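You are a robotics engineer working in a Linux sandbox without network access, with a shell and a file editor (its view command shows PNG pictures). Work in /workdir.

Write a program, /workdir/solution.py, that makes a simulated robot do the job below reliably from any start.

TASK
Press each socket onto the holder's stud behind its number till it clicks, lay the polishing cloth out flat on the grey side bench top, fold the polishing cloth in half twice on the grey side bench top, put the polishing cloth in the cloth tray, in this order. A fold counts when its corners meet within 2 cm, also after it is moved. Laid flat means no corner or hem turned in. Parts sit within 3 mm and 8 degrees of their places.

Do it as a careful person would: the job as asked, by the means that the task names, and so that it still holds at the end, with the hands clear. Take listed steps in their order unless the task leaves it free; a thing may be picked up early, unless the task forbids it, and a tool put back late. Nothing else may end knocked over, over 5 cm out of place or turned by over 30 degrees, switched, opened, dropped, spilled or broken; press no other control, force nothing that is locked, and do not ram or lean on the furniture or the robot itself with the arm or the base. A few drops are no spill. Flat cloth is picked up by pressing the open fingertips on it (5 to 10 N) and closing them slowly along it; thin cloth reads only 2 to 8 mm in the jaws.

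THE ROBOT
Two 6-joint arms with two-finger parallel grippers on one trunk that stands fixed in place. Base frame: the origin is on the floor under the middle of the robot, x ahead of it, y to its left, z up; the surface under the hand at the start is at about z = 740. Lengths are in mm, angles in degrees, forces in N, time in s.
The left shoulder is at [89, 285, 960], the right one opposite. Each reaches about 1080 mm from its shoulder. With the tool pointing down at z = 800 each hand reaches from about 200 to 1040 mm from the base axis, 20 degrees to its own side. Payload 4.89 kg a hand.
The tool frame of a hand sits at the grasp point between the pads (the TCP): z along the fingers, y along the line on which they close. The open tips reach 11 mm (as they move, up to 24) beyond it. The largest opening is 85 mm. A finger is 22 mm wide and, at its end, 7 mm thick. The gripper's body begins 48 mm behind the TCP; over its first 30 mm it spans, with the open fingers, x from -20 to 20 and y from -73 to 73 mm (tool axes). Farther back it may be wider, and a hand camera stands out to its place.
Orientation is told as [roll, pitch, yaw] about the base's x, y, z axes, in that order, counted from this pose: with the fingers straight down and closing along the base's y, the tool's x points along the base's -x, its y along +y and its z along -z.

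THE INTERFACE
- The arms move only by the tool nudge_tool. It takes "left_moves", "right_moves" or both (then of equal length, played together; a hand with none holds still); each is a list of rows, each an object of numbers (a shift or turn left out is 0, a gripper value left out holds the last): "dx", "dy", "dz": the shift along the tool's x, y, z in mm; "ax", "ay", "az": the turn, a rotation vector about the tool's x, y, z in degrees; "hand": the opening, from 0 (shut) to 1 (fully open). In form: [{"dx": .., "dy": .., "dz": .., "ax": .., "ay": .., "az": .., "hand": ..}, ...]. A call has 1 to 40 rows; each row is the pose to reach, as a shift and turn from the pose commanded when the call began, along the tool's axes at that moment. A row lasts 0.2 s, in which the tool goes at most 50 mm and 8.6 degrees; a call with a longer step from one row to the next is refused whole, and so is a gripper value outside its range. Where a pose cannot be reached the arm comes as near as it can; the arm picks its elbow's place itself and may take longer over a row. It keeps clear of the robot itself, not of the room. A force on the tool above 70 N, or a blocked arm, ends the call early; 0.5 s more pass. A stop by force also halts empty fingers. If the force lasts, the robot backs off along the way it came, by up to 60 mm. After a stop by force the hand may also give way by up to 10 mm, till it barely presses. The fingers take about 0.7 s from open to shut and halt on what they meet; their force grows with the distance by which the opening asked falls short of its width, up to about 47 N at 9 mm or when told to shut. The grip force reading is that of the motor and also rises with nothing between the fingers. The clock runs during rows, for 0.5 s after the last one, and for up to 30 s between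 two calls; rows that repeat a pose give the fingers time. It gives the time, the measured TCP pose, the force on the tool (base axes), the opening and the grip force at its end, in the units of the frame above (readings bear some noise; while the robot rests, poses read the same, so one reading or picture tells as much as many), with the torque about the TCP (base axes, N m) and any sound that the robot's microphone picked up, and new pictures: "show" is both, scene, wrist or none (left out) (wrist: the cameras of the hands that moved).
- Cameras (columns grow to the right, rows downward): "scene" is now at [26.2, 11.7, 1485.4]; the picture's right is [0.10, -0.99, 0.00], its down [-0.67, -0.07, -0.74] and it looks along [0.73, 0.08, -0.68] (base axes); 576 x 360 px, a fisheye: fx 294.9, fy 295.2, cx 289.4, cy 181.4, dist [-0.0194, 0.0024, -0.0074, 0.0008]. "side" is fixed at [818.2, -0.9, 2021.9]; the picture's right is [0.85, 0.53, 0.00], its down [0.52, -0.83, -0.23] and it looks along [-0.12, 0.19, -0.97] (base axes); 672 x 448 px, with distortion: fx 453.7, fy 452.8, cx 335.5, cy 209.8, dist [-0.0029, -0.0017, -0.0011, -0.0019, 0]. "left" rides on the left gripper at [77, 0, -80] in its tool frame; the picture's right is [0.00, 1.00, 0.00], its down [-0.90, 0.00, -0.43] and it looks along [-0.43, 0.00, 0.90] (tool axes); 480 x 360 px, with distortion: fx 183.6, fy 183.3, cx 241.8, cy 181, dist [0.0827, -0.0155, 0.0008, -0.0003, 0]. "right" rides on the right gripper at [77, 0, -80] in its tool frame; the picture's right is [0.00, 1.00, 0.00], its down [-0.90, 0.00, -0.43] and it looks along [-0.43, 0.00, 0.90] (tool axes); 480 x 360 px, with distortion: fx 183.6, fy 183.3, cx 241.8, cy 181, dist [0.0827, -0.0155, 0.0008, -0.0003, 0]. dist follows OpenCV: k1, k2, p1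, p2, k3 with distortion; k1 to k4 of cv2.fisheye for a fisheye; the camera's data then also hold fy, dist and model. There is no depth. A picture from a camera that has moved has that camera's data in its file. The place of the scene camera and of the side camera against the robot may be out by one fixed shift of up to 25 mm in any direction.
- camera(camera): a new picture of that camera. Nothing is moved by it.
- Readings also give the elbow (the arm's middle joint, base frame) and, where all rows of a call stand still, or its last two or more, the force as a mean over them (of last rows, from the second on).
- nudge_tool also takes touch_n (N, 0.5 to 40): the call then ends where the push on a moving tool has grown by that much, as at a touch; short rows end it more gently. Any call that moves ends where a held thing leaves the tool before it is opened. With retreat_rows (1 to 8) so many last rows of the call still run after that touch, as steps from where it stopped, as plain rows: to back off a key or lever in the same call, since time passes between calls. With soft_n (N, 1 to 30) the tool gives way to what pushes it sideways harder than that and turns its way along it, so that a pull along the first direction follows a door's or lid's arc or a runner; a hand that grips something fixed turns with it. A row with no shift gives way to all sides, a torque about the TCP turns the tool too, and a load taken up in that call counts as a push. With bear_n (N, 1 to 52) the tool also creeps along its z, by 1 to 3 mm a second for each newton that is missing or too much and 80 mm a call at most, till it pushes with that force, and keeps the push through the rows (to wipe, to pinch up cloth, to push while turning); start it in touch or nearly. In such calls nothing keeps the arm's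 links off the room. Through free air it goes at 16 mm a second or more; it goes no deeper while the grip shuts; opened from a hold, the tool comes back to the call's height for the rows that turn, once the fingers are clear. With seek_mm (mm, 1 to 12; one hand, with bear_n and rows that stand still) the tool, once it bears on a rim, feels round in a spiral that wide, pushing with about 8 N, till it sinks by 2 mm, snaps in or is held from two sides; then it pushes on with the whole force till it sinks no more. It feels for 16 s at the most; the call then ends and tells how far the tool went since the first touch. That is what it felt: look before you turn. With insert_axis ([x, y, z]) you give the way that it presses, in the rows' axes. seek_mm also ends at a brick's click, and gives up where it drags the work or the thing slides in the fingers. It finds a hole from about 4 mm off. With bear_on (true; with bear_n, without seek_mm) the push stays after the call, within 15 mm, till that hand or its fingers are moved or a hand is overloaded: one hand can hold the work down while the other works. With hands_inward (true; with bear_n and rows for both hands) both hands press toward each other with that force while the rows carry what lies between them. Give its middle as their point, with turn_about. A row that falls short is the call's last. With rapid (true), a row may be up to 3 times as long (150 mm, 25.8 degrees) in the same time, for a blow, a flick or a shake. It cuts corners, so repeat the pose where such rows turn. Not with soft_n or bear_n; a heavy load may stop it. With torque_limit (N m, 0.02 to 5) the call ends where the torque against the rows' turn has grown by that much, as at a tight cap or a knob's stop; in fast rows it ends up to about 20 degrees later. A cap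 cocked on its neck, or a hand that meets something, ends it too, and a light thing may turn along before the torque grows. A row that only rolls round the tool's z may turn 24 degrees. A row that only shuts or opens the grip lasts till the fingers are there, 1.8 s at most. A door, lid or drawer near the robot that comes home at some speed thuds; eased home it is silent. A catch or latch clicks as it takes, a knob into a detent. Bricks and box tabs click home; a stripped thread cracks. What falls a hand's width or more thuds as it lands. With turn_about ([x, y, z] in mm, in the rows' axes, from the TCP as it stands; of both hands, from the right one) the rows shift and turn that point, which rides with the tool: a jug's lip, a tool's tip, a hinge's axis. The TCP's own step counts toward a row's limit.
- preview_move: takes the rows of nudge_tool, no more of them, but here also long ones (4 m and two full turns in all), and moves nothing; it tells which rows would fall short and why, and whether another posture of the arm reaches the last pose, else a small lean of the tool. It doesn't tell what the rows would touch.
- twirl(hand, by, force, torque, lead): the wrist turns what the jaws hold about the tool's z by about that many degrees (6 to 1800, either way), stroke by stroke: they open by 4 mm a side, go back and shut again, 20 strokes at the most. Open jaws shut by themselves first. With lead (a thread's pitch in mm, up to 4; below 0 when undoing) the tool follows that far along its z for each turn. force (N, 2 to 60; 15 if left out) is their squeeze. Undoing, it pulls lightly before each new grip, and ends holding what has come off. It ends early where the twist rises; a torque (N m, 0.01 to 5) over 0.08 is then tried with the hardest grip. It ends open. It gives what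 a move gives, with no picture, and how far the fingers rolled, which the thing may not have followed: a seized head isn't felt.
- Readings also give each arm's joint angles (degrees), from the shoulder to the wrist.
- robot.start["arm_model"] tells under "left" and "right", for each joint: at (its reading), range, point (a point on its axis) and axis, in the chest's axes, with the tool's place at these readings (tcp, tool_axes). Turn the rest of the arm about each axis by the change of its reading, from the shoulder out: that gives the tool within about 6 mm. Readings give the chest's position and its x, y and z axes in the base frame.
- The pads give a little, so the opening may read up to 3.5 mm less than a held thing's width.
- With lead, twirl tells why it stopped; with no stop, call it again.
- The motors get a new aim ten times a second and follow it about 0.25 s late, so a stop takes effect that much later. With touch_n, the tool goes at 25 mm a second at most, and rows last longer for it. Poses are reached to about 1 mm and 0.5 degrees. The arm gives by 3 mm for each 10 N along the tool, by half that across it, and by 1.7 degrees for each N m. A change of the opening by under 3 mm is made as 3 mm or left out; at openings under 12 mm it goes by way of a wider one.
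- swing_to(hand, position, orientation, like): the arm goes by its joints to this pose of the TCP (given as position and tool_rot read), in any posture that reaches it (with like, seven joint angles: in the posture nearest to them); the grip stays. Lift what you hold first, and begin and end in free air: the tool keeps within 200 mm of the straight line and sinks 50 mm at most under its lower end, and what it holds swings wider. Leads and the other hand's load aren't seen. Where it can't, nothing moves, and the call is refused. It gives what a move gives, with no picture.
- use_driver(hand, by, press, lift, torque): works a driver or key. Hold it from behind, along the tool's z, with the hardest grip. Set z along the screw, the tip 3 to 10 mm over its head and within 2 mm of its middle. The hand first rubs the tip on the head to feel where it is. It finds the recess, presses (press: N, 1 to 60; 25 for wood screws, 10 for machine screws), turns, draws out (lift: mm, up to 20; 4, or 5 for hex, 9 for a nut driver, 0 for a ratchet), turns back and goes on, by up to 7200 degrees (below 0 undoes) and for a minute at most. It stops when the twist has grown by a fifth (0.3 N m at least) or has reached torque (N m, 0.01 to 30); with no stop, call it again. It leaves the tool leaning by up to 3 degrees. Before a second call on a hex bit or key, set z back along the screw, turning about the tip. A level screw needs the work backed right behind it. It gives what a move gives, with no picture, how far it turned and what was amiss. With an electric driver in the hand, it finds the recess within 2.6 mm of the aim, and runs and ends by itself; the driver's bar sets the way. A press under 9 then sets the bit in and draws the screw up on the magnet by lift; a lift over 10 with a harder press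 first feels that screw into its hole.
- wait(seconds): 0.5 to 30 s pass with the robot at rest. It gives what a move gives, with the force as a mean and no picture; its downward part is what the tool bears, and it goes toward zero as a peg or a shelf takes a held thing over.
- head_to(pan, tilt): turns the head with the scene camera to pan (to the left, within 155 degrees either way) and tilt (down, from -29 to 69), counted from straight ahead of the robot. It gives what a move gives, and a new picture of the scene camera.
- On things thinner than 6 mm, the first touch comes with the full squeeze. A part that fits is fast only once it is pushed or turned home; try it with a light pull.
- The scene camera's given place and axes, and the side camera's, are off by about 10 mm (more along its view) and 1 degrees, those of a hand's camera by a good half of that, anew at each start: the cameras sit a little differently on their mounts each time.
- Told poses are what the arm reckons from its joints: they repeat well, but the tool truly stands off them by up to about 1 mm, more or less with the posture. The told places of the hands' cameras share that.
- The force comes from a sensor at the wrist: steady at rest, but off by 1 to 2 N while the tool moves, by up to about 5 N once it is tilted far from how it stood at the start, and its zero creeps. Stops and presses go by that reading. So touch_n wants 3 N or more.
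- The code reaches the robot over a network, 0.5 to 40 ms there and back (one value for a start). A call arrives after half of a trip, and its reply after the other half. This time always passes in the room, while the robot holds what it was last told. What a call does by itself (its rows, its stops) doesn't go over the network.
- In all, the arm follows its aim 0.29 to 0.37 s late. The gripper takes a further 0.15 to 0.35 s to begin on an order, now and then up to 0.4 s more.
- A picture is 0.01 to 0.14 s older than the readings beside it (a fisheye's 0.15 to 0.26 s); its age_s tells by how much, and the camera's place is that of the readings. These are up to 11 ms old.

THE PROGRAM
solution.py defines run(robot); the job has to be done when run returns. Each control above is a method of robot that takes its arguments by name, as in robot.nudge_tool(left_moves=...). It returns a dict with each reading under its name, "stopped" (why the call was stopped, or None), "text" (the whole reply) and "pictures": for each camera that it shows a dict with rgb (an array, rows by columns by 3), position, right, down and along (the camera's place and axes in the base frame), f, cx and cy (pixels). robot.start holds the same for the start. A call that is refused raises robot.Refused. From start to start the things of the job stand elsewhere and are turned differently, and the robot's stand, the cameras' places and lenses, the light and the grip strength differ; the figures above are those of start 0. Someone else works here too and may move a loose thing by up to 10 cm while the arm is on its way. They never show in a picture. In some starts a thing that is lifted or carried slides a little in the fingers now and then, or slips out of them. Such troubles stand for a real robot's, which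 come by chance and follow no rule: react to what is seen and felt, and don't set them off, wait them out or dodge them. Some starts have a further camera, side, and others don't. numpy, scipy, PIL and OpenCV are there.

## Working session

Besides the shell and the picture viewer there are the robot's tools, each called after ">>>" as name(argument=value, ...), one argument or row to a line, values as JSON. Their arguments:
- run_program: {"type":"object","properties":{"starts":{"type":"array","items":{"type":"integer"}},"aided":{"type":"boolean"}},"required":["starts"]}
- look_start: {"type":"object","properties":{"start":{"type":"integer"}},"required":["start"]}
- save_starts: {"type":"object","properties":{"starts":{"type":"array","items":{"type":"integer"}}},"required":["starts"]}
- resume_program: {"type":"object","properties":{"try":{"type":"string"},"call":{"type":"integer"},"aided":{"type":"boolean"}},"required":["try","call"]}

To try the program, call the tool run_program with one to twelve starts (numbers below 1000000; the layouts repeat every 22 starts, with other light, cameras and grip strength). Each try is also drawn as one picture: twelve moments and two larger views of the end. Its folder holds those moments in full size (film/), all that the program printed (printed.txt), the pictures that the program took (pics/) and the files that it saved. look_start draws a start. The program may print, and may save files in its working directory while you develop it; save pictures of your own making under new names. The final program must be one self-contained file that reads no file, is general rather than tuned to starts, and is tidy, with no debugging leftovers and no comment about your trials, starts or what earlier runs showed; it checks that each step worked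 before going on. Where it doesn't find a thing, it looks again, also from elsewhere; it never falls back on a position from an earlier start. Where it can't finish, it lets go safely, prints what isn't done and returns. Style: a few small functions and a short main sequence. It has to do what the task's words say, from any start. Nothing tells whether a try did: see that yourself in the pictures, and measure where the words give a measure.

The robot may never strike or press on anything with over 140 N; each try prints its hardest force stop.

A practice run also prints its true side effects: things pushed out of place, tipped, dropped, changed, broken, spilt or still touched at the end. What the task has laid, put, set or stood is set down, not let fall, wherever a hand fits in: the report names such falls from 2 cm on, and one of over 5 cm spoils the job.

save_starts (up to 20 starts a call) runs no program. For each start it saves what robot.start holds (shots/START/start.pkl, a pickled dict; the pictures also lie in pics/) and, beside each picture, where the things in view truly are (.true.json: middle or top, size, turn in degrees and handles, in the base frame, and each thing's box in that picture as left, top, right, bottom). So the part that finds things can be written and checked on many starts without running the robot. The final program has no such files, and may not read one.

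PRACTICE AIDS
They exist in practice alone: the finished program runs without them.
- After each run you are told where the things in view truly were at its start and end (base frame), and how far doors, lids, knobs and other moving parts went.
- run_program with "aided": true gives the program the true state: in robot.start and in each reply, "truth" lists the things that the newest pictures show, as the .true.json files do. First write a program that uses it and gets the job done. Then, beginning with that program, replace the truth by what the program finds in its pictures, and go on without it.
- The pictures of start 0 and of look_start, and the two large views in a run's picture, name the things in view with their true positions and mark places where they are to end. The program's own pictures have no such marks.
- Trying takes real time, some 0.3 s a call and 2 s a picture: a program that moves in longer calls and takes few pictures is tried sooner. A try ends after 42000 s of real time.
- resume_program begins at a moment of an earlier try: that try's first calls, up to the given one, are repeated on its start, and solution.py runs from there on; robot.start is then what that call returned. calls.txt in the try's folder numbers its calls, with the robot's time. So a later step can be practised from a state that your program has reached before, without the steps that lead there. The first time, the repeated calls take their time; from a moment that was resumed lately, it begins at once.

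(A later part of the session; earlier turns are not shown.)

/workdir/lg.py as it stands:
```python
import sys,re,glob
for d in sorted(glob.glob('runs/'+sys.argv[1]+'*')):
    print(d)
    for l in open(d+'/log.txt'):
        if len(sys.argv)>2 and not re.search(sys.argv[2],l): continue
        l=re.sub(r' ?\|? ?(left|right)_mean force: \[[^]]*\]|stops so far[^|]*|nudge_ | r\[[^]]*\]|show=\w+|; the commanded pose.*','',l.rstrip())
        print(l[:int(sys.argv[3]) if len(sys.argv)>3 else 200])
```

>>> run_program(
  starts=[0,1,2,6,9,12,13,15],
  aided=true,
)

```text
start 0: the program ran to its end; ended at 150 s after 74 calls; force stops 0; side effects: sk tray was pushed out of place; picture: runs/035_start0/film.png
truly, at the start (base frame, mm): ten millimetre socket middle [620.0, 449.0, 763.0], turned -90.0 degrees; eleven millimetre socket middle [680.0, 425.0, 763.0], turned -53.0 degrees; twelve millimetre socket middle [620.0, 303.0, 763.0], turned -16.0 degrees; thirteen millimetre socket middle [680.0, 328.0, 763.0], turned 21.0 degrees; fourteen millimetre socket middle [680.0, 522.0, 763.0], turned 58.0 degrees; fifteen millimetre socket middle [620.0, 352.0, 763.0], turned 95.0 degrees; seventeen millimetre socket middle [680.0, 376.0, 763.0], turned 132.0 degrees; nineteen millimetre socket middle [620.0, 400.0, 763.0], turned 169.0 degrees; twenty-one millimetre socket middle [680.0, 473.0, 763.0], turned -154.0 degrees; twenty-two millimetre socket middle [620.0, 497.0, 763.0], turned -117.0 degrees; twenty-four millimetre socket middle [680.0, 279.0, 763.0], turned -80.0 degrees; polishing cloth middle [750.0, 10.0, 762.0], its own corners [[759.0, 138.0, 741.0], [739.0, 18.0, 741.0], [696.0, -113.0, 747.0], [755.0, -94.0, 783.0]], 19%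 lying open; grey side bench top top [863.0, 95.0, 740.0], turned -90.0 degrees; cloth tray inside top [719.0, -251.0, 744.0], turned -113.0 degrees; cloth tray middle [719.0, -251.0, 757.0], turned -113.0 degrees; draining pan middle [650.0, 400.0, 746.0], turned -90.0 degrees
truly, at the end (base frame, mm): ten millimetre socket middle [620.0, 449.0, 763.0], turned -90.0 degrees; eleven millimetre socket middle [680.0, 425.0, 763.0], turned -53.0 degrees; twelve millimetre socket middle [620.0, 303.0, 763.0], turned -16.0 degrees; thirteen millimetre socket middle [680.0, 328.0, 763.0], turned 21.0 degrees; fourteen millimetre socket middle [680.0, 522.0, 763.0], turned 58.0 degrees; fifteen millimetre socket middle [620.0, 352.0, 763.0], turned 95.0 degrees; seventeen millimetre socket middle [680.0, 376.0, 763.0], turned 132.0 degrees; nineteen millimetre socket middle [620.0, 400.0, 763.0], turned 169.0 degrees; twenty-one millimetre socket middle [680.0, 473.0, 763.0], turned -154.0 degrees; twenty-two millimetre socket middle [620.0, 497.0, 763.0], turned -117.0 degrees; twenty-four millimetre socket middle [680.0, 279.0, 763.0], turned -80.0 degrees; polishing cloth middle [726.0, -3.0, 741.0], its own corners [[860.0, 190.0, 741.0], [534.0, 123.0, 741.0], [593.0, -200.0, 741.0], [918.0, -134.0, 741.0]], 99% lying open; grey side bench top top [863.0, 95.0, 740.0], turned -90.0 degrees; cloth tray inside top [720.0, -339.0, 744.0], turned -114.0 degrees; cloth tray middle [720.0, -339.0, 757.0], turned -114.0 degrees

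start 1: the program ran to its end; ended at 311 s after 128 calls; force stops 0; side effects: sk tray was pushed out of place; picture: runs/035_start1/film.png
truly, at the start (base frame, mm): ten millimetre socket middle [670.0, 499.0, 763.0], turned -90.0 degrees; eleven millimetre socket middle [730.0, 475.0, 763.0], turned -53.0 degrees; twelve millimetre socket middle [670.0, 353.0, 763.0], turned -16.0 degrees; thirteen millimetre socket middle [748.0, 382.0, 755.0], turned 107.0 degrees; fourteen millimetre socket middle [730.0, 572.0, 763.0], turned 58.0 degrees; fifteen millimetre socket middle [670.0, 402.0, 763.0], turned 95.0 degrees; seventeen millimetre socket middle [730.0, 426.0, 763.0], turned 132.0 degrees; nineteen millimetre socket middle [670.0, 450.0, 763.0], turned 169.0 degrees; twenty-one millimetre socket middle [730.0, 523.0, 763.0], turned -154.0 degrees; twenty-two millimetre socket middle [670.0, 547.0, 763.0], turned -117.0 degrees; twenty-four millimetre socket middle [730.0, 329.0, 763.0], turned -80.0 degrees; polishing cloth middle [800.0, 58.0, 760.0], its own corners [[809.0, 188.0, 741.0], [790.0, 68.0, 741.0], [742.0, -65.0, 741.0], [789.0, -46.0, 752.0]], 20% lying open; grey side bench top top [913.0, 145.0, 740.0], turned -90.0 degrees; cloth tray inside top [772.0, -231.0, 744.0], turned -77.0 degrees; cloth tray middle [772.0, -231.0, 757.0], turned -77.0 degrees; draining pan middle [700.0, 450.0, 746.0], turned -90.0 degrees
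truly, at the end (base frame, mm): ten millimetre socket middle [670.0, 499.0, 763.0], turned -90.0 degrees; eleven millimetre socket middle [730.0, 475.0, 763.0], turned -53.0 degrees; twelve millimetre socket middle [670.0, 353.0, 763.0], turned -16.0 degrees; thirteen millimetre socket middle [748.0, 382.0, 755.0], turned 107.0 degrees; fourteen millimetre socket middle [730.0, 572.0, 763.0], turned 58.0 degrees; fifteen millimetre socket middle [670.0, 402.0, 763.0], turned 95.0 degrees; seventeen millimetre socket middle [730.0, 426.0, 763.0], turned 132.0 degrees; nineteen millimetre socket middle [670.0, 450.0, 763.0], turned 169.0 degrees; twenty-one millimetre socket middle [730.0, 523.0, 763.0], turned -154.0 degrees; twenty-two millimetre socket middle [670.0, 547.0, 763.0], turned -117.0 degrees; twenty-four millimetre socket middle [730.0, 329.0, 763.0], turned -80.0 degrees; polishing cloth middle [855.0, 32.0, 746.0], its own corners [[920.0, 226.0, 742.0], [904.0, -84.0, 751.0], [794.0, 10.0, 741.0], [658.0, 108.0, 741.0]], 60% lying open; grey side bench top top [913.0, 145.0, 740.0], turned -90.0 degrees; cloth tray inside top [773.0, -290.0, 744.0], turned -78.0 degrees; green work shorts middle [1101.0, 84.0, 770.0], its own corners (two of the hem, then the upper outer ends) [[1052.0, 93.0, 741.0], [1056.0, -19.0, 741.0], [1174.0, -39.0, 744.0], [1198.0, 102.0, 743.0]], the middle of its top edge [1124.0, 4.0, 741.0], 19% lying open; socket holder middle [870.0, 425.0, 751.0], turned -90.0 degrees

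start 2: the program ran to its end; ended at 325 s after 124 calls; force stops 0; side effects: sk tray was pushed out of place; picture: runs/035_start2/film.png
truly, at the start (base frame, mm): ten millimetre socket middle [620.0, 499.0, 763.0], turned -90.0 degrees; eleven millimetre socket middle [680.0, 475.0, 763.0], turned -53.0 degrees; twelve millimetre socket middle [620.0, 353.0, 763.0], turned -16.0 degrees; thirteen millimetre socket middle [680.0, 378.0, 763.0], turned 21.0 degrees; fourteen millimetre socket middle [680.0, 572.0, 763.0], turned 58.0 degrees; fifteen millimetre socket middle [620.0, 402.0, 763.0], turned 95.0 degrees; seventeen millimetre socket middle [680.0, 426.0, 763.0], turned 132.0 degrees; nineteen millimetre socket middle [620.0, 450.0, 763.0], turned 169.0 degrees; twenty-one millimetre socket middle [680.0, 523.0, 763.0], turned -154.0 degrees; twenty-two millimetre socket middle [620.0, 547.0, 763.0], turned -117.0 degrees; twenty-four millimetre socket middle [680.0, 329.0, 763.0], turned -80.0 degrees; polishing cloth middle [742.0, 70.0, 763.0], its own corners [[759.0, 188.0, 741.0], [739.0, 68.0, 741.0], [687.0, -33.0, 779.0], [702.0, 130.0, 750.0]], 20% lying open; grey side bench top top [863.0, 145.0, 740.0], turned -90.0 degrees; cloth tray inside top [733.0, -155.0, 744.0], turned -94.0 degrees; cloth tray middle [733.0, -155.0, 757.0], turned -94.0 degrees; draining pan middle [650.0, 450.0, 746.0], turned -90.0 degrees
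truly, at the end (base frame, mm): ten millimetre socket middle [620.0, 499.0, 763.0], turned -90.0 degrees; eleven millimetre socket middle [680.0, 475.0, 763.0], turned -53.0 degrees; twelve millimetre socket middle [620.0, 353.0, 763.0], turned -16.0 degrees; thirteen millimetre socket middle [680.0, 378.0, 763.0], turned 21.0 degrees; fourteen millimetre socket middle [680.0, 572.0, 763.0], turned 58.0 degrees; fifteen millimetre socket middle [620.0, 402.0, 763.0], turned 95.0 degrees; seventeen millimetre socket middle [680.0, 426.0, 763.0], turned 132.0 degrees; nineteen millimetre socket middle [620.0, 450.0, 763.0], turned 169.0 degrees; twenty-one millimetre socket middle [680.0, 523.0, 763.0], turned -154.0 degrees; twenty-two millimetre socket middle [620.0, 547.0, 763.0], turned -117.0 degrees; twenty-four millimetre socket middle [680.0, 329.0, 763.0], turned -80.0 degrees; polishing cloth middle [849.0, -6.0, 750.0], its own corners [[918.0, 191.0, 741.0], [842.0, -100.0, 744.0], [800.0, 10.0, 756.0], [865.0, -88.0, 741.0]], 28% lying open; grey side bench top top [863.0, 145.0, 740.0], turned -90.0 degrees; cloth tray inside top [812.0, -255.0, 744.0], turned -99.0 degrees; cloth tray middle [812.0, -255.0, 757.0], turned -99.0 degrees; green work shorts middle [1051.0, 84.0, 770.0], its own corners (two of the hem, then the upper outer ends) [[1002.0, 93.0, 741.0], [1006.0, -18.0, 741.0], [1124.0, -39.0, 744.0], [1148.0, 102.0, 743.0]], the middle of its top edge [1074.0, 4.0, 741.0], 19% lying open

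start 6: the program ran to its end; ended at 301 s after 122 calls; force stops 2, the hardest at 98 N; side effects: sk tray was pushed out of place; picture: runs/035_start6/film.png
truly, at the start (base frame, mm): ten millimetre socket middle [570.0, 399.0, 763.0], turned -90.0 degrees; eleven millimetre socket middle [630.0, 375.0, 763.0], turned -53.0 degrees; twelve millimetre socket middle [570.0, 254.0, 763.0], turned -16.0 degrees; thirteen millimetre socket middle [630.0, 278.0, 763.0], turned 21.0 degrees; fourteen millimetre socket middle [630.0, 472.0, 763.0], turned 58.0 degrees; fifteen millimetre socket middle [570.0, 302.0, 763.0], turned 95.0 degrees; seventeen millimetre socket middle [630.0, 326.0, 763.0], turned 132.0 degrees; nineteen millimetre socket middle [570.0, 351.0, 763.0], turned 169.0 degrees; twenty-one millimetre socket middle [630.0, 423.0, 763.0], turned -154.0 degrees; twenty-two millimetre socket middle [570.0, 448.0, 763.0], turned -117.0 degrees; twenty-four millimetre socket middle [630.0, 229.0, 763.0], turned -80.0 degrees; polishing cloth middle [693.0, -36.0, 763.0], its own corners [[709.0, 88.0, 741.0], [689.0, -32.0, 741.0], [650.0, -165.0, 751.0], [619.0, -71.0, 773.0]], 18% lying open; grey side bench top top [813.0, 45.0, 740.0], turned -90.0 degrees; cloth tray inside top [679.0, -283.0, 744.0], turned -65.0 degrees; cloth tray middle [679.0, -283.0, 757.0], turned -65.0 degrees; draining pan middle [600.0, 350.0, 746.0], turned -90.0 degrees
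truly, at the end (base frame, mm): ten millimetre socket middle [570.0, 399.0, 763.0], turned -90.0 degrees; eleven millimetre socket middle [630.0, 375.0, 763.0], turned -53.0 degrees; twelve millimetre socket middle [571.0, 251.0, 763.0], turned -11.0 degrees; thirteen millimetre socket middle [630.0, 278.0, 763.0], turned 21.0 degrees; fourteen millimetre socket middle [630.0, 472.0, 763.0], turned 58.0 degrees; fifteen millimetre socket middle [570.0, 302.0, 763.0], turned 95.0 degrees; seventeen millimetre socket middle [630.0, 326.0, 763.0], turned 132.0 degrees; nineteen millimetre socket middle [570.0, 350.0, 763.0], turned 169.0 degrees; twenty-one millimetre socket middle [630.0, 423.0, 763.0], turned -154.0 degrees; twenty-two millimetre socket middle [570.0, 447.0, 763.0], turned -117.0 degrees; twenty-four millimetre socket middle [630.0, 229.0, 763.0], turned -80.0 degrees; polishing cloth middle [690.0, -15.0, 743.0], its own corners [[842.0, 152.0, 741.0], [510.0, 122.0, 741.0], [566.0, -30.0, 743.0], [835.0, -171.0, 755.0]], 79% lying open; grey side bench top top [813.0, 45.0, 740.0], turned -90.0 degrees; cloth tray inside top [676.0, -381.0, 744.0], turned -65.0 degrees; socket holder middle [770.0, 326.0, 751.0], turned -90.0 degrees; green work shorts middle [1001.0, -16.0, 770.0], its own corners (two of the hem, then the upper outer ends) [[952.0, -7.0, 741.0], [956.0, -118.0, 741.0], [1074.0, -139.0, 744.0], [1098.0, 2.0, 743.0]], the middle of its top edge [1024.0, -96.0, 741.0], 19% lying open

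start 9: the program ran to its end; ended at 321 s after 127 calls; force stops 1, the hardest at 70 N; side effects: sk tray was pushed out of place; picture: runs/035_start9/film.png
truly, at the start (base frame, mm): ten millimetre socket middle [620.0, 399.0, 763.0], turned -90.0 degrees; eleven millimetre socket middle [680.0, 375.0, 763.0], turned -53.0 degrees; twelve millimetre socket middle [620.0, 253.0, 763.0], turned -16.0 degrees; thirteen millimetre socket middle [680.0, 278.0, 763.0], turned 21.0 degrees; fourteen millimetre socket middle [680.0, 472.0, 763.0], turned 58.0 degrees; fifteen millimetre socket middle [620.0, 302.0, 763.0], turned 95.0 degrees; seventeen millimetre socket middle [680.0, 326.0, 763.0], turned 132.0 degrees; nineteen millimetre socket middle [620.0, 350.0, 763.0], turned 169.0 degrees; twenty-one millimetre socket middle [680.0, 423.0, 763.0], turned -154.0 degrees; twenty-two millimetre socket middle [620.0, 447.0, 763.0], turned -117.0 degrees; twenty-four millimetre socket middle [680.0, 229.0, 763.0], turned -80.0 degrees; polishing cloth middle [740.0, -29.0, 763.0], its own corners [[759.0, 88.0, 741.0], [738.0, -32.0, 741.0], [682.0, -153.0, 762.0], [704.0, 32.0, 745.0]], 22% lying open; grey side bench top top [863.0, 45.0, 740.0], turned -90.0 degrees; cloth tray inside top [712.0, -270.0, 744.0], turned -64.0 degrees; draining pan middle [650.0, 350.0, 746.0], turned -90.0 degrees; cloth tray middle [712.0, -270.0, 757.0], turned -64.0 degrees
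truly, at the end (base frame, mm): ten millimetre socket middle [620.0, 399.0, 763.0], turned -90.0 degrees; eleven millimetre socket middle [680.0, 375.0, 763.0], turned -53.0 degrees; twelve millimetre socket middle [620.0, 254.0, 763.0], turned -16.0 degrees; thirteen millimetre socket middle [680.0, 278.0, 763.0], turned 21.0 degrees; fourteen millimetre socket middle [680.0, 472.0, 763.0], turned 58.0 degrees; fifteen millimetre socket middle [620.0, 302.0, 763.0], turned 95.0 degrees; seventeen millimetre socket middle [680.0, 326.0, 763.0], turned 132.0 degrees; nineteen millimetre socket middle [620.0, 351.0, 763.0], turned 169.0 degrees; twenty-one millimetre socket middle [680.0, 423.0, 763.0], turned -154.0 degrees; twenty-two millimetre socket middle [620.0, 448.0, 763.0], turned -117.0 degrees; twenty-four millimetre socket middle [680.0, 229.0, 763.0], turned -80.0 degrees; polishing cloth middle [675.0, 150.0, 751.0], its own corners [[860.0, 136.0, 741.0], [625.0, 235.0, 745.0], [704.0, 78.0, 741.0], [537.0, 177.0, 741.0]], 33% lying open; grey side bench top top [863.0, 45.0, 740.0], turned -90.0 degrees; cloth tray inside top [709.0, -389.0, 744.0], turned -64.0 degrees; socket holder middle [820.0, 325.0, 751.0], turned -90.0 degrees; draining pan middle [650.0, 350.0, 746.0], turned -90.0 degrees

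start 12: the program ran to its end; ended at 241 s after 107 calls; force stops 0; side effects: sk tray was pushed out of place; picture: runs/035_start12/film.png
truly, at the start (base frame, mm): ten millimetre socket middle [620.0, 399.0, 763.0], turned -90.0 degrees; eleven millimetre socket middle [680.0, 375.0, 763.0], turned -53.0 degrees; twelve millimetre socket middle [620.0, 253.0, 763.0], turned -16.0 degrees; thirteen millimetre socket middle [680.0, 278.0, 763.0], turned 21.0 degrees; fourteen millimetre socket middle [680.0, 472.0, 763.0], turned 58.0 degrees; fifteen millimetre socket middle [620.0, 302.0, 763.0], turned 95.0 degrees; seventeen millimetre socket middle [680.0, 326.0, 763.0], turned 132.0 degrees; nineteen millimetre socket middle [620.0, 350.0, 763.0], turned 169.0 degrees; twenty-one millimetre socket middle [680.0, 423.0, 763.0], turned -154.0 degrees; twenty-two millimetre socket middle [620.0, 447.0, 763.0], turned -117.0 degrees; twenty-four millimetre socket middle [680.0, 229.0, 763.0], turned -80.0 degrees; polishing cloth middle [759.0, -40.0, 765.0], its own corners [[755.0, 91.0, 741.0], [740.0, -32.0, 741.0], [697.0, -152.0, 745.0], [843.0, -76.0, 741.0]], 23% lying open; grey side bench top top [863.0, 45.0, 740.0], turned -90.0 degrees; cloth tray inside top [726.0, -227.0, 744.0], turned -92.0 degrees; draining pan middle [650.0, 350.0, 746.0], turned -90.0 degrees; cloth tray middle [726.0, -227.0, 757.0], turned -92.0 degrees
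truly, at the end (base frame, mm): ten millimetre socket middle [620.0, 399.0, 763.0], turned -90.0 degrees; eleven millimetre socket middle [680.0, 375.0, 763.0], turned -53.0 degrees; twelve millimetre socket middle [620.0, 253.0, 763.0], turned -16.0 degrees; thirteen millimetre socket middle [680.0, 278.0, 763.0], turned 21.0 degrees; fourteen millimetre socket middle [680.0, 472.0, 763.0], turned 58.0 degrees; fifteen millimetre socket middle [620.0, 302.0, 763.0], turned 95.0 degrees; seventeen millimetre socket middle [680.0, 326.0, 763.0], turned 132.0 degrees; nineteen millimetre socket middle [620.0, 350.0, 763.0], turned 169.0 degrees; twenty-one millimetre socket middle [680.0, 423.0, 763.0], turned -154.0 degrees; twenty-two millimetre socket middle [620.0, 447.0, 763.0], turned -117.0 degrees; twenty-four millimetre socket middle [680.0, 229.0, 763.0], turned -80.0 degrees; polishing cloth middle [786.0, -26.0, 743.0], its own corners [[868.0, 206.0, 762.0], [606.0, 12.0, 742.0], [789.0, -256.0, 741.0], [718.0, -63.0, 741.0]], 65% lying open; grey side bench top top [863.0, 45.0, 740.0], turned -90.0 degrees; cloth tray inside top [726.0, -384.0, 744.0], turned -92.0 degrees; socket holder middle [820.0, 325.0, 751.0], turned -90.0 degrees; green work shorts middle [1051.0, -16.0, 770.0], its own corners (two of the hem, then the upper outer ends) [[1002.0, -7.0, 741.0], [1006.0, -118.0, 741.0], [1124.0, -139.0, 744.0], [1148.0, 2.0, 743.0]], the middle of its top edge [1074.0, -96.0, 741.0], 19% lying open

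start 13: the program ran to its end; ended at 298 s after 121 calls; force stops 1, the hardest at 70 N; side effects: sk tray was pushed out of place; picture: runs/035_start13/film.png
truly, at the start (base frame, mm): ten millimetre socket middle [620.0, 399.0, 763.0], turned -90.0 degrees; eleven millimetre socket middle [680.0, 375.0, 763.0], turned -53.0 degrees; twelve millimetre socket middle [620.0, 253.0, 763.0], turned -16.0 degrees; thirteen millimetre socket middle [680.0, 278.0, 763.0], turned 21.0 degrees; fourteen millimetre socket middle [680.0, 472.0, 763.0], turned 58.0 degrees; fifteen millimetre socket middle [620.0, 302.0, 763.0], turned 95.0 degrees; seventeen millimetre socket middle [680.0, 326.0, 763.0], turned 132.0 degrees; nineteen millimetre socket middle [620.0, 350.0, 763.0], turned 169.0 degrees; twenty-one millimetre socket middle [680.0, 423.0, 763.0], turned -154.0 degrees; twenty-two millimetre socket middle [620.0, 447.0, 763.0], turned -117.0 degrees; twenty-four millimetre socket middle [680.0, 229.0, 763.0], turned -80.0 degrees; polishing cloth middle [742.0, -32.0, 763.0], its own corners [[759.0, 88.0, 741.0], [738.0, -32.0, 741.0], [693.0, -145.0, 769.0], [685.0, 11.0, 774.0]], 20% lying open; grey side bench top top [863.0, 45.0, 740.0], turned -90.0 degrees; cloth tray inside top [705.0, -267.0, 744.0], turned -100.0 degrees; cloth tray middle [705.0, -267.0, 757.0], turned -100.0 degrees; draining pan middle [650.0, 350.0, 746.0], turned -90.0 degrees
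truly, at the end (base frame, mm): ten millimetre socket middle [620.0, 399.0, 763.0], turned -90.0 degrees; eleven millimetre socket middle [680.0, 375.0, 763.0], turned -53.0 degrees; twelve millimetre socket middle [620.0, 253.0, 763.0], turned -16.0 degrees; thirteen millimetre socket middle [680.0, 278.0, 763.0], turned 21.0 degrees; fourteen millimetre socket middle [680.0, 472.0, 763.0], turned 58.0 degrees; fifteen millimetre socket middle [620.0, 302.0, 763.0], turned 95.0 degrees; seventeen millimetre socket middle [680.0, 326.0, 763.0], turned 132.0 degrees; nineteen millimetre socket middle [620.0, 350.0, 763.0], turned 169.0 degrees; twenty-one millimetre socket middle [680.0, 423.0, 763.0], turned -154.0 degrees; twenty-two millimetre socket middle [620.0, 447.0, 763.0], turned -117.0 degrees; twenty-four millimetre socket middle [680.0, 229.0, 763.0], turned -80.0 degrees; polishing cloth middle [794.0, 19.0, 742.0], its own corners [[806.0, 186.0, 747.0], [880.0, 185.0, 744.0], [930.0, -124.0, 746.0], [616.0, -69.0, 741.0]], 59% lying open; grey side bench top top [863.0, 45.0, 740.0], turned -90.0 degrees; cloth tray inside top [740.0, -60.0, 746.0], turned -177.0 degrees; cloth tray middle [740.0, -60.0, 760.0], turned -177.0 degrees; socket holder middle [820.0, 325.0, 751.0], turned -90.0 degrees

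start 15: the program ran to its end; ended at 310 s after 127 calls; force stops 0; side effects: sk tray was pushed out of place; picture: runs/035_start15/film.png
truly, at the start (base frame, mm): ten millimetre socket middle [520.0, 399.0, 763.0], turned -90.0 degrees; eleven millimetre socket middle [580.0, 375.0, 763.0], turned -53.0 degrees; twelve millimetre socket middle [520.0, 254.0, 763.0], turned -16.0 degrees; thirteen millimetre socket middle [580.0, 278.0, 763.0], turned 21.0 degrees; fourteen millimetre socket middle [580.0, 472.0, 763.0], turned 58.0 degrees; fifteen millimetre socket middle [520.0, 302.0, 763.0], turned 95.0 degrees; seventeen millimetre socket middle [580.0, 326.0, 763.0], turned 132.0 degrees; nineteen millimetre socket middle [520.0, 351.0, 763.0], turned 169.0 degrees; twenty-one millimetre socket middle [580.0, 423.0, 763.0], turned -154.0 degrees; twenty-two millimetre socket middle [520.0, 448.0, 763.0], turned -117.0 degrees; twenty-four millimetre socket middle [580.0, 229.0, 763.0], turned -80.0 degrees; polishing cloth middle [650.0, -42.0, 760.0], its own corners [[659.0, 88.0, 741.0], [640.0, -32.0, 741.0], [592.0, -165.0, 741.0], [639.0, -146.0, 752.0]], 20% lying open; grey side bench top top [763.0, 45.0, 740.0], turned -90.0 degrees; cloth tray inside top [574.0, -338.0, 744.0], turned -86.0 degrees; draining pan middle [550.0, 350.0, 746.0], turned -90.0 degrees; cloth tray middle [574.0, -338.0, 757.0], turned -86.0 degrees
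truly, at the end (base frame, mm): ten millimetre socket middle [520.0, 399.0, 763.0], turned -90.0 degrees; eleven millimetre socket middle [580.0, 375.0, 763.0], turned -53.0 degrees; twelve millimetre socket middle [520.0, 254.0, 763.0], turned -16.0 degrees; thirteen millimetre socket middle [580.0, 278.0, 763.0], turned 21.0 degrees; fourteen millimetre socket middle [580.0, 472.0, 763.0], turned 58.0 degrees; fifteen millimetre socket middle [520.0, 302.0, 763.0], turned 95.0 degrees; seventeen millimetre socket middle [580.0, 326.0, 763.0], turned 132.0 degrees; nineteen millimetre socket middle [520.0, 351.0, 763.0], turned 169.0 degrees; twenty-one millimetre socket middle [580.0, 423.0, 763.0], turned -154.0 degrees; twenty-two millimetre socket middle [520.0, 448.0, 763.0], turned -117.0 degrees; twenty-four millimetre socket middle [580.0, 229.0, 763.0], turned -80.0 degrees; polishing cloth middle [621.0, 19.0, 745.0], its own corners [[793.0, -108.0, 741.0], [477.0, -67.0, 741.0], [440.0, 103.0, 741.0], [720.0, 134.0, 741.0]], 67% lying open; grey side bench top top [763.0, 45.0, 740.0], turned -90.0 degrees; cloth tray inside top [574.0, -389.0, 744.0], turned -86.0 degrees; green work shorts middle [951.0, -16.0, 770.0], its own corners (two of the hem, then the upper outer ends) [[902.0, -7.0, 741.0], [906.0, -118.0, 741.0], [1024.0, -139.0, 744.0], [1048.0, 2.0, 743.0]], the middle of its top edge [974.0, -96.0, 741.0], 19% lying open; socket holder middle [720.0, 325.0, 751.0], turned -90.0 degrees
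```

```bash
cd /workdir && python3 cl.py 035 && python3 lg.py 035 'CHOSEN|SPAN|MISSED|TROUBLE|FLAT|STRIP' 130
```

```text
runs/035_start0
STRIP -186.4 248.9
CHOSEN left [749.0, 122.0] sq0.99 c0@19 right [684.0, -93.0] sq0.77 c2@21 worth 3.24
MISSED ['left']
CHOSEN left [747.0, 132.0] sq0.75 c0@23 right [759.0, -81.0] sq0.97 c3@21 worth 2.57
SPAN 285.3 ['left', 'right']
CHOSEN left [574.0, 114.0] sq0.49 c1@25 right [625.0, -176.0] sq0.84 c2@25 worth 3.89
MISSED ['right']
FLAT
runs/035_start1
STRIP -144.1 300.9
CHOSEN left [798.0, 177.0] sq1.00 c0@16 right [740.0, -46.0] sq0.89 c2@19 worth 3.47
SPAN 369.6 ['left', 'right']
CHOSEN left [697.0, 57.0] sq0.53 c1@23 right [922.0, -137.0] sq1.00 c2@5 worth 3.96
MISSED ['right']
CHOSEN left [915.0, 220.0] sq0.90 c0@18 right [685.0, 39.0] sq0.53 c1@24 worth 3.83
SPAN 372.4 ['left', 'right']
CHOSEN left [927.0, 236.0] sq0.51 c0@24 right [656.0, 199.0] sq0.02 c3@13 worth 2.65
SPAN 284.2 ['left', 'right']
CHOSEN left [931.0, 194.0] sq0.71 c0@21 right [718.0, -53.0] sq0.42 c2@28 worth 2.43
MISSED ['left']
CHOSEN left [702.0, -50.0] sq0.56 c2@25 right [912.0, -87.0] sq0.96 c3@25 worth 2.60
SPAN 248.2 ['left', 'right']
CHOSEN left [629.0, 2.0] sq0.86 c0@15 right [918.0, -54.0] sq0.57 c1@55 worth 3.75
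SPAN 313.0 ['left', 'right']
TROUBLE the cloth does not lie flat
runs/035_start12
STRIP -263.7 199.7
CHOSEN left [746.0, 74.0] sq0.99 c0@19 right [694.0, -190.0] sq0.73 c2@25 worth 4.02
MISSED ['left']
CHOSEN left [722.0, 39.0] sq0.91 c0@58 right [846.0, -133.0] sq0.66 c3@24 worth 2.34
MISSED ['left']
CHOSEN left [730.0, 4.0] sq0.64 c1@46 right [671.0, -184.0] sq0.76 c2@25 worth 2.45
MISSED ['left']
CHOSEN left [708.0, 45.0] sq0.21 c0@40 right [663.0, -182.0] sq0.77 c2@25 worth 2.59
MISSED ['left']
CHOSEN left [714.0, 82.0] sq0.99 c0@24 right [649.0, -178.0] sq0.74 c2@25 worth 2.00
MISSED ['left']
CHOSEN left [712.0, 80.0] sq0.74 c0@26 right [850.0, -121.0] sq0.63 c3@24 worth 0.63
MISSED ['left']
CHOSEN left [700.0, 89.0] sq0.95 c0@24 right [703.0, -204.0] sq0.39 c2@97 worth 3.43
SPAN 372.5 ['left', 'right']
TROUBLE the cloth does not lie flat
runs/035_start13
STRIP -245.9 198.2
CHOSEN left [748.0, 73.0] sq1.00 c0@19 right [679.0, -143.0] sq0.59 c2@22 worth 3.10
SPAN 366.7 ['left', 'right']
CHOSEN left [629.0, 24.0] sq0.49 c1@26 right [791.0, -222.0] sq0.73 c2@26 worth 3.69
MISSED ['left']
CHOSEN left [859.0, 187.0] sq0.97 c0@9 right [614.0, 12.0] sq0.55 c1@26 worth 3.94
MISSED ['left']
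CHOSEN left [606.0, 29.0] sq0.55 c1@26 right [850.0, -130.0] sq0.03 c3@134 worth 2.95
SPAN 374.5 ['left', 'right']
CHOSEN left [575.0, -106.0] sq0.51 c0@51 right [809.0, -299.0] sq0.34 c2@26 worth 2.98
MISSED ['left']
CHOSEN left [565.0, -184.0] sq0.49 c1@52 right [801.0, -313.0] sq0.96 c2@28 worth 3.39
SPAN 249.2 ['left', 'right']
CHOSEN left [884.0, 155.0] sq0.69 c1@24 right [747.0, 97.0] sq0.52 c0@124 worth 1.69
MISSED []
TROUBLE the cloth does not lie flat
runs/035_start15
STRIP -263.6 199.3
CHOSEN left [648.0, 71.0] sq0.97 c0@20 right [590.0, -150.0] sq0.91 c2@15 worth 3.44
SPAN 367.8 ['left', 'right']
CHOSEN left [776.0, 152.0] sq0.99 c0@20 right [550.0, -18.0] sq0.53 c1@24 worth 3.84
MISSED ['left']
CHOSEN left [539.0, 0.0] sq0.52 c1@24 right [754.0, -211.0] sq0.87 c2@18 worth 3.84
MISSED ['right']
CHOSEN left [761.0, 168.0] sq0.79 c0@23 right [529.0, -16.0] sq0.57 c1@24 worth 1.78
SPAN 376.8 ['left', 'right']
CHOSEN left [466.0, 164.0] sq0.71 c3@9 right [748.0, 153.0] sq0.98 c0@25 worth 3.89
SPAN 280.5 ['left', 'right']
CHOSEN left [558.0, 139.0] sq0.97 c2@28 right [812.0, 46.0] sq0.09 c3@60 worth 3.19
SPAN 306.9 ['left', 'right']
CHOSEN left [760.0, -158.0] sq0.92 c3@65 right [590.0, -176.0] sq0.99 c0@28 worth 2.46
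SPAN 170.7 ['left', 'right']
TROUBLE the cloth does not lie flat
runs/035_start2
STRIP -150.1 298.5
CHOSEN left [747.0, 174.0] sq1.00 c0@18 right [681.0, -38.0] sq0.54 c2@23 worth 2.98
SPAN 372.7 ['left', 'right']
CHOSEN left [652.0, 39.0] sq0.45 c1@25 right [866.0, -152.0] sq0.89 c2@16 worth 3.72
MISSED []
CHOSEN left [856.0, 214.0] sq0.99 c0@19 right [641.0, 23.0] sq0.47 c1@25 worth 3.84
MISSED ['left']
CHOSEN left [632.0, 42.0] sq0.49 c1@24 right [899.0, -88.0] sq0.09 c2@66 worth 2.96
MISSED ['right']
CHOSEN left [874.0, 178.0] sq0.04 c0@46 right [904.0, -110.0] sq0.25 c2@48 worth 2.22
SPAN 313.6 ['left', 'right']
CHOSEN left [841.0, 218.0] sq0.72 c0@22 right [602.0, 40.0] sq0.52 c1@25 worth 3.65
SPAN 371.1 ['left', 'right']
CHOSEN left [871.0, 243.0] sq0.98 c0@17 right [606.0, 261.0] sq0.27 c3@23 worth 3.21
SPAN 282.8 ['left', 'right']
TROUBLE the cloth does not lie flat
runs/035_start6
STRIP -223.4 198.3
CHOSEN left [697.0, 74.0] sq1.00 c0@18 right [638.0, -143.0] sq0.72 c2@25 worth 3.21
SPAN 373.7 ['left', 'right']
CHOSEN left [812.0, 187.0] sq0.93 c0@10 right [595.0, -2.0] sq0.45 c1@24 worth 3.76
SPAN 297.0 ['left', 'right']
CHOSEN left [549.0, 149.0] sq0.59 c3@22 right [526.0, -143.0] sq0.80 c2@23 worth 3.95
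SPAN 375.2 ['left', 'right']
CHOSEN left [817.0, 194.0] sq0.99 c3@9 right [539.0, 218.0] sq0.53 c2@15 worth 3.63
MISSED ['left']
CHOSEN left [814.0, 190.0] sq0.87 c3@4 right [535.0, 161.0] sq0.05 c2@59 worth 3.12
MISSED ['right']
CHOSEN left [534.0, 233.0] sq0.72 c0@21 right [660.0, 99.0] sq0.25 c1@17 worth 1.78
MISSED ['right']
CHOSEN left [536.0, 233.0] sq0.85 c0@20 right [788.0, 140.0] sq0.86 c3@17 worth 3.80
SPAN 276.7 ['left', 'right']
TROUBLE the cloth does not lie flat
runs/035_start9
STRIP -230.1 198.9
CHOSEN left [745.0, 74.0] sq1.00 c0@19 right [680.0, -140.0] sq0.63 c2@25 worth 3.11
SPAN 373.4 ['left', 'right']
CHOSEN left [854.0, 182.0] sq0.98 c0@8 right [651.0, -33.0] sq0.46 c1@23 worth 3.89
SPAN 374.2 ['left', 'right']
CHOSEN left [579.0, -103.0] sq0.76 c0@86 right [851.0, -200.0] sq0.80 c1@6 worth 3.88
SPAN 334.4 ['left', 'right']
CHOSEN left [860.0, 164.0] sq0.20 c3@44 right [679.0, -42.0] sq0.31 c2@18 worth 2.79
SPAN 305.6 ['left', 'right']
CHOSEN left [634.0, -59.0] sq0.73 c1@24 right [871.0, -141.0] sq1.00 c2@6 worth 3.53
MISSED ['right']
CHOSEN left [709.0, 130.0] sq0.27 c0@44 right [634.0, -80.0] sq0.80 c1@24 worth 2.52
SPAN 369.8 ['left', 'right']
CHOSEN left [863.0, 182.0] sq1.00 c0@52 right [562.0, 182.0] sq0.55 c3@23 worth 3.85
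MISSED ['left']
TROUBLE the cloth does not lie flat
```

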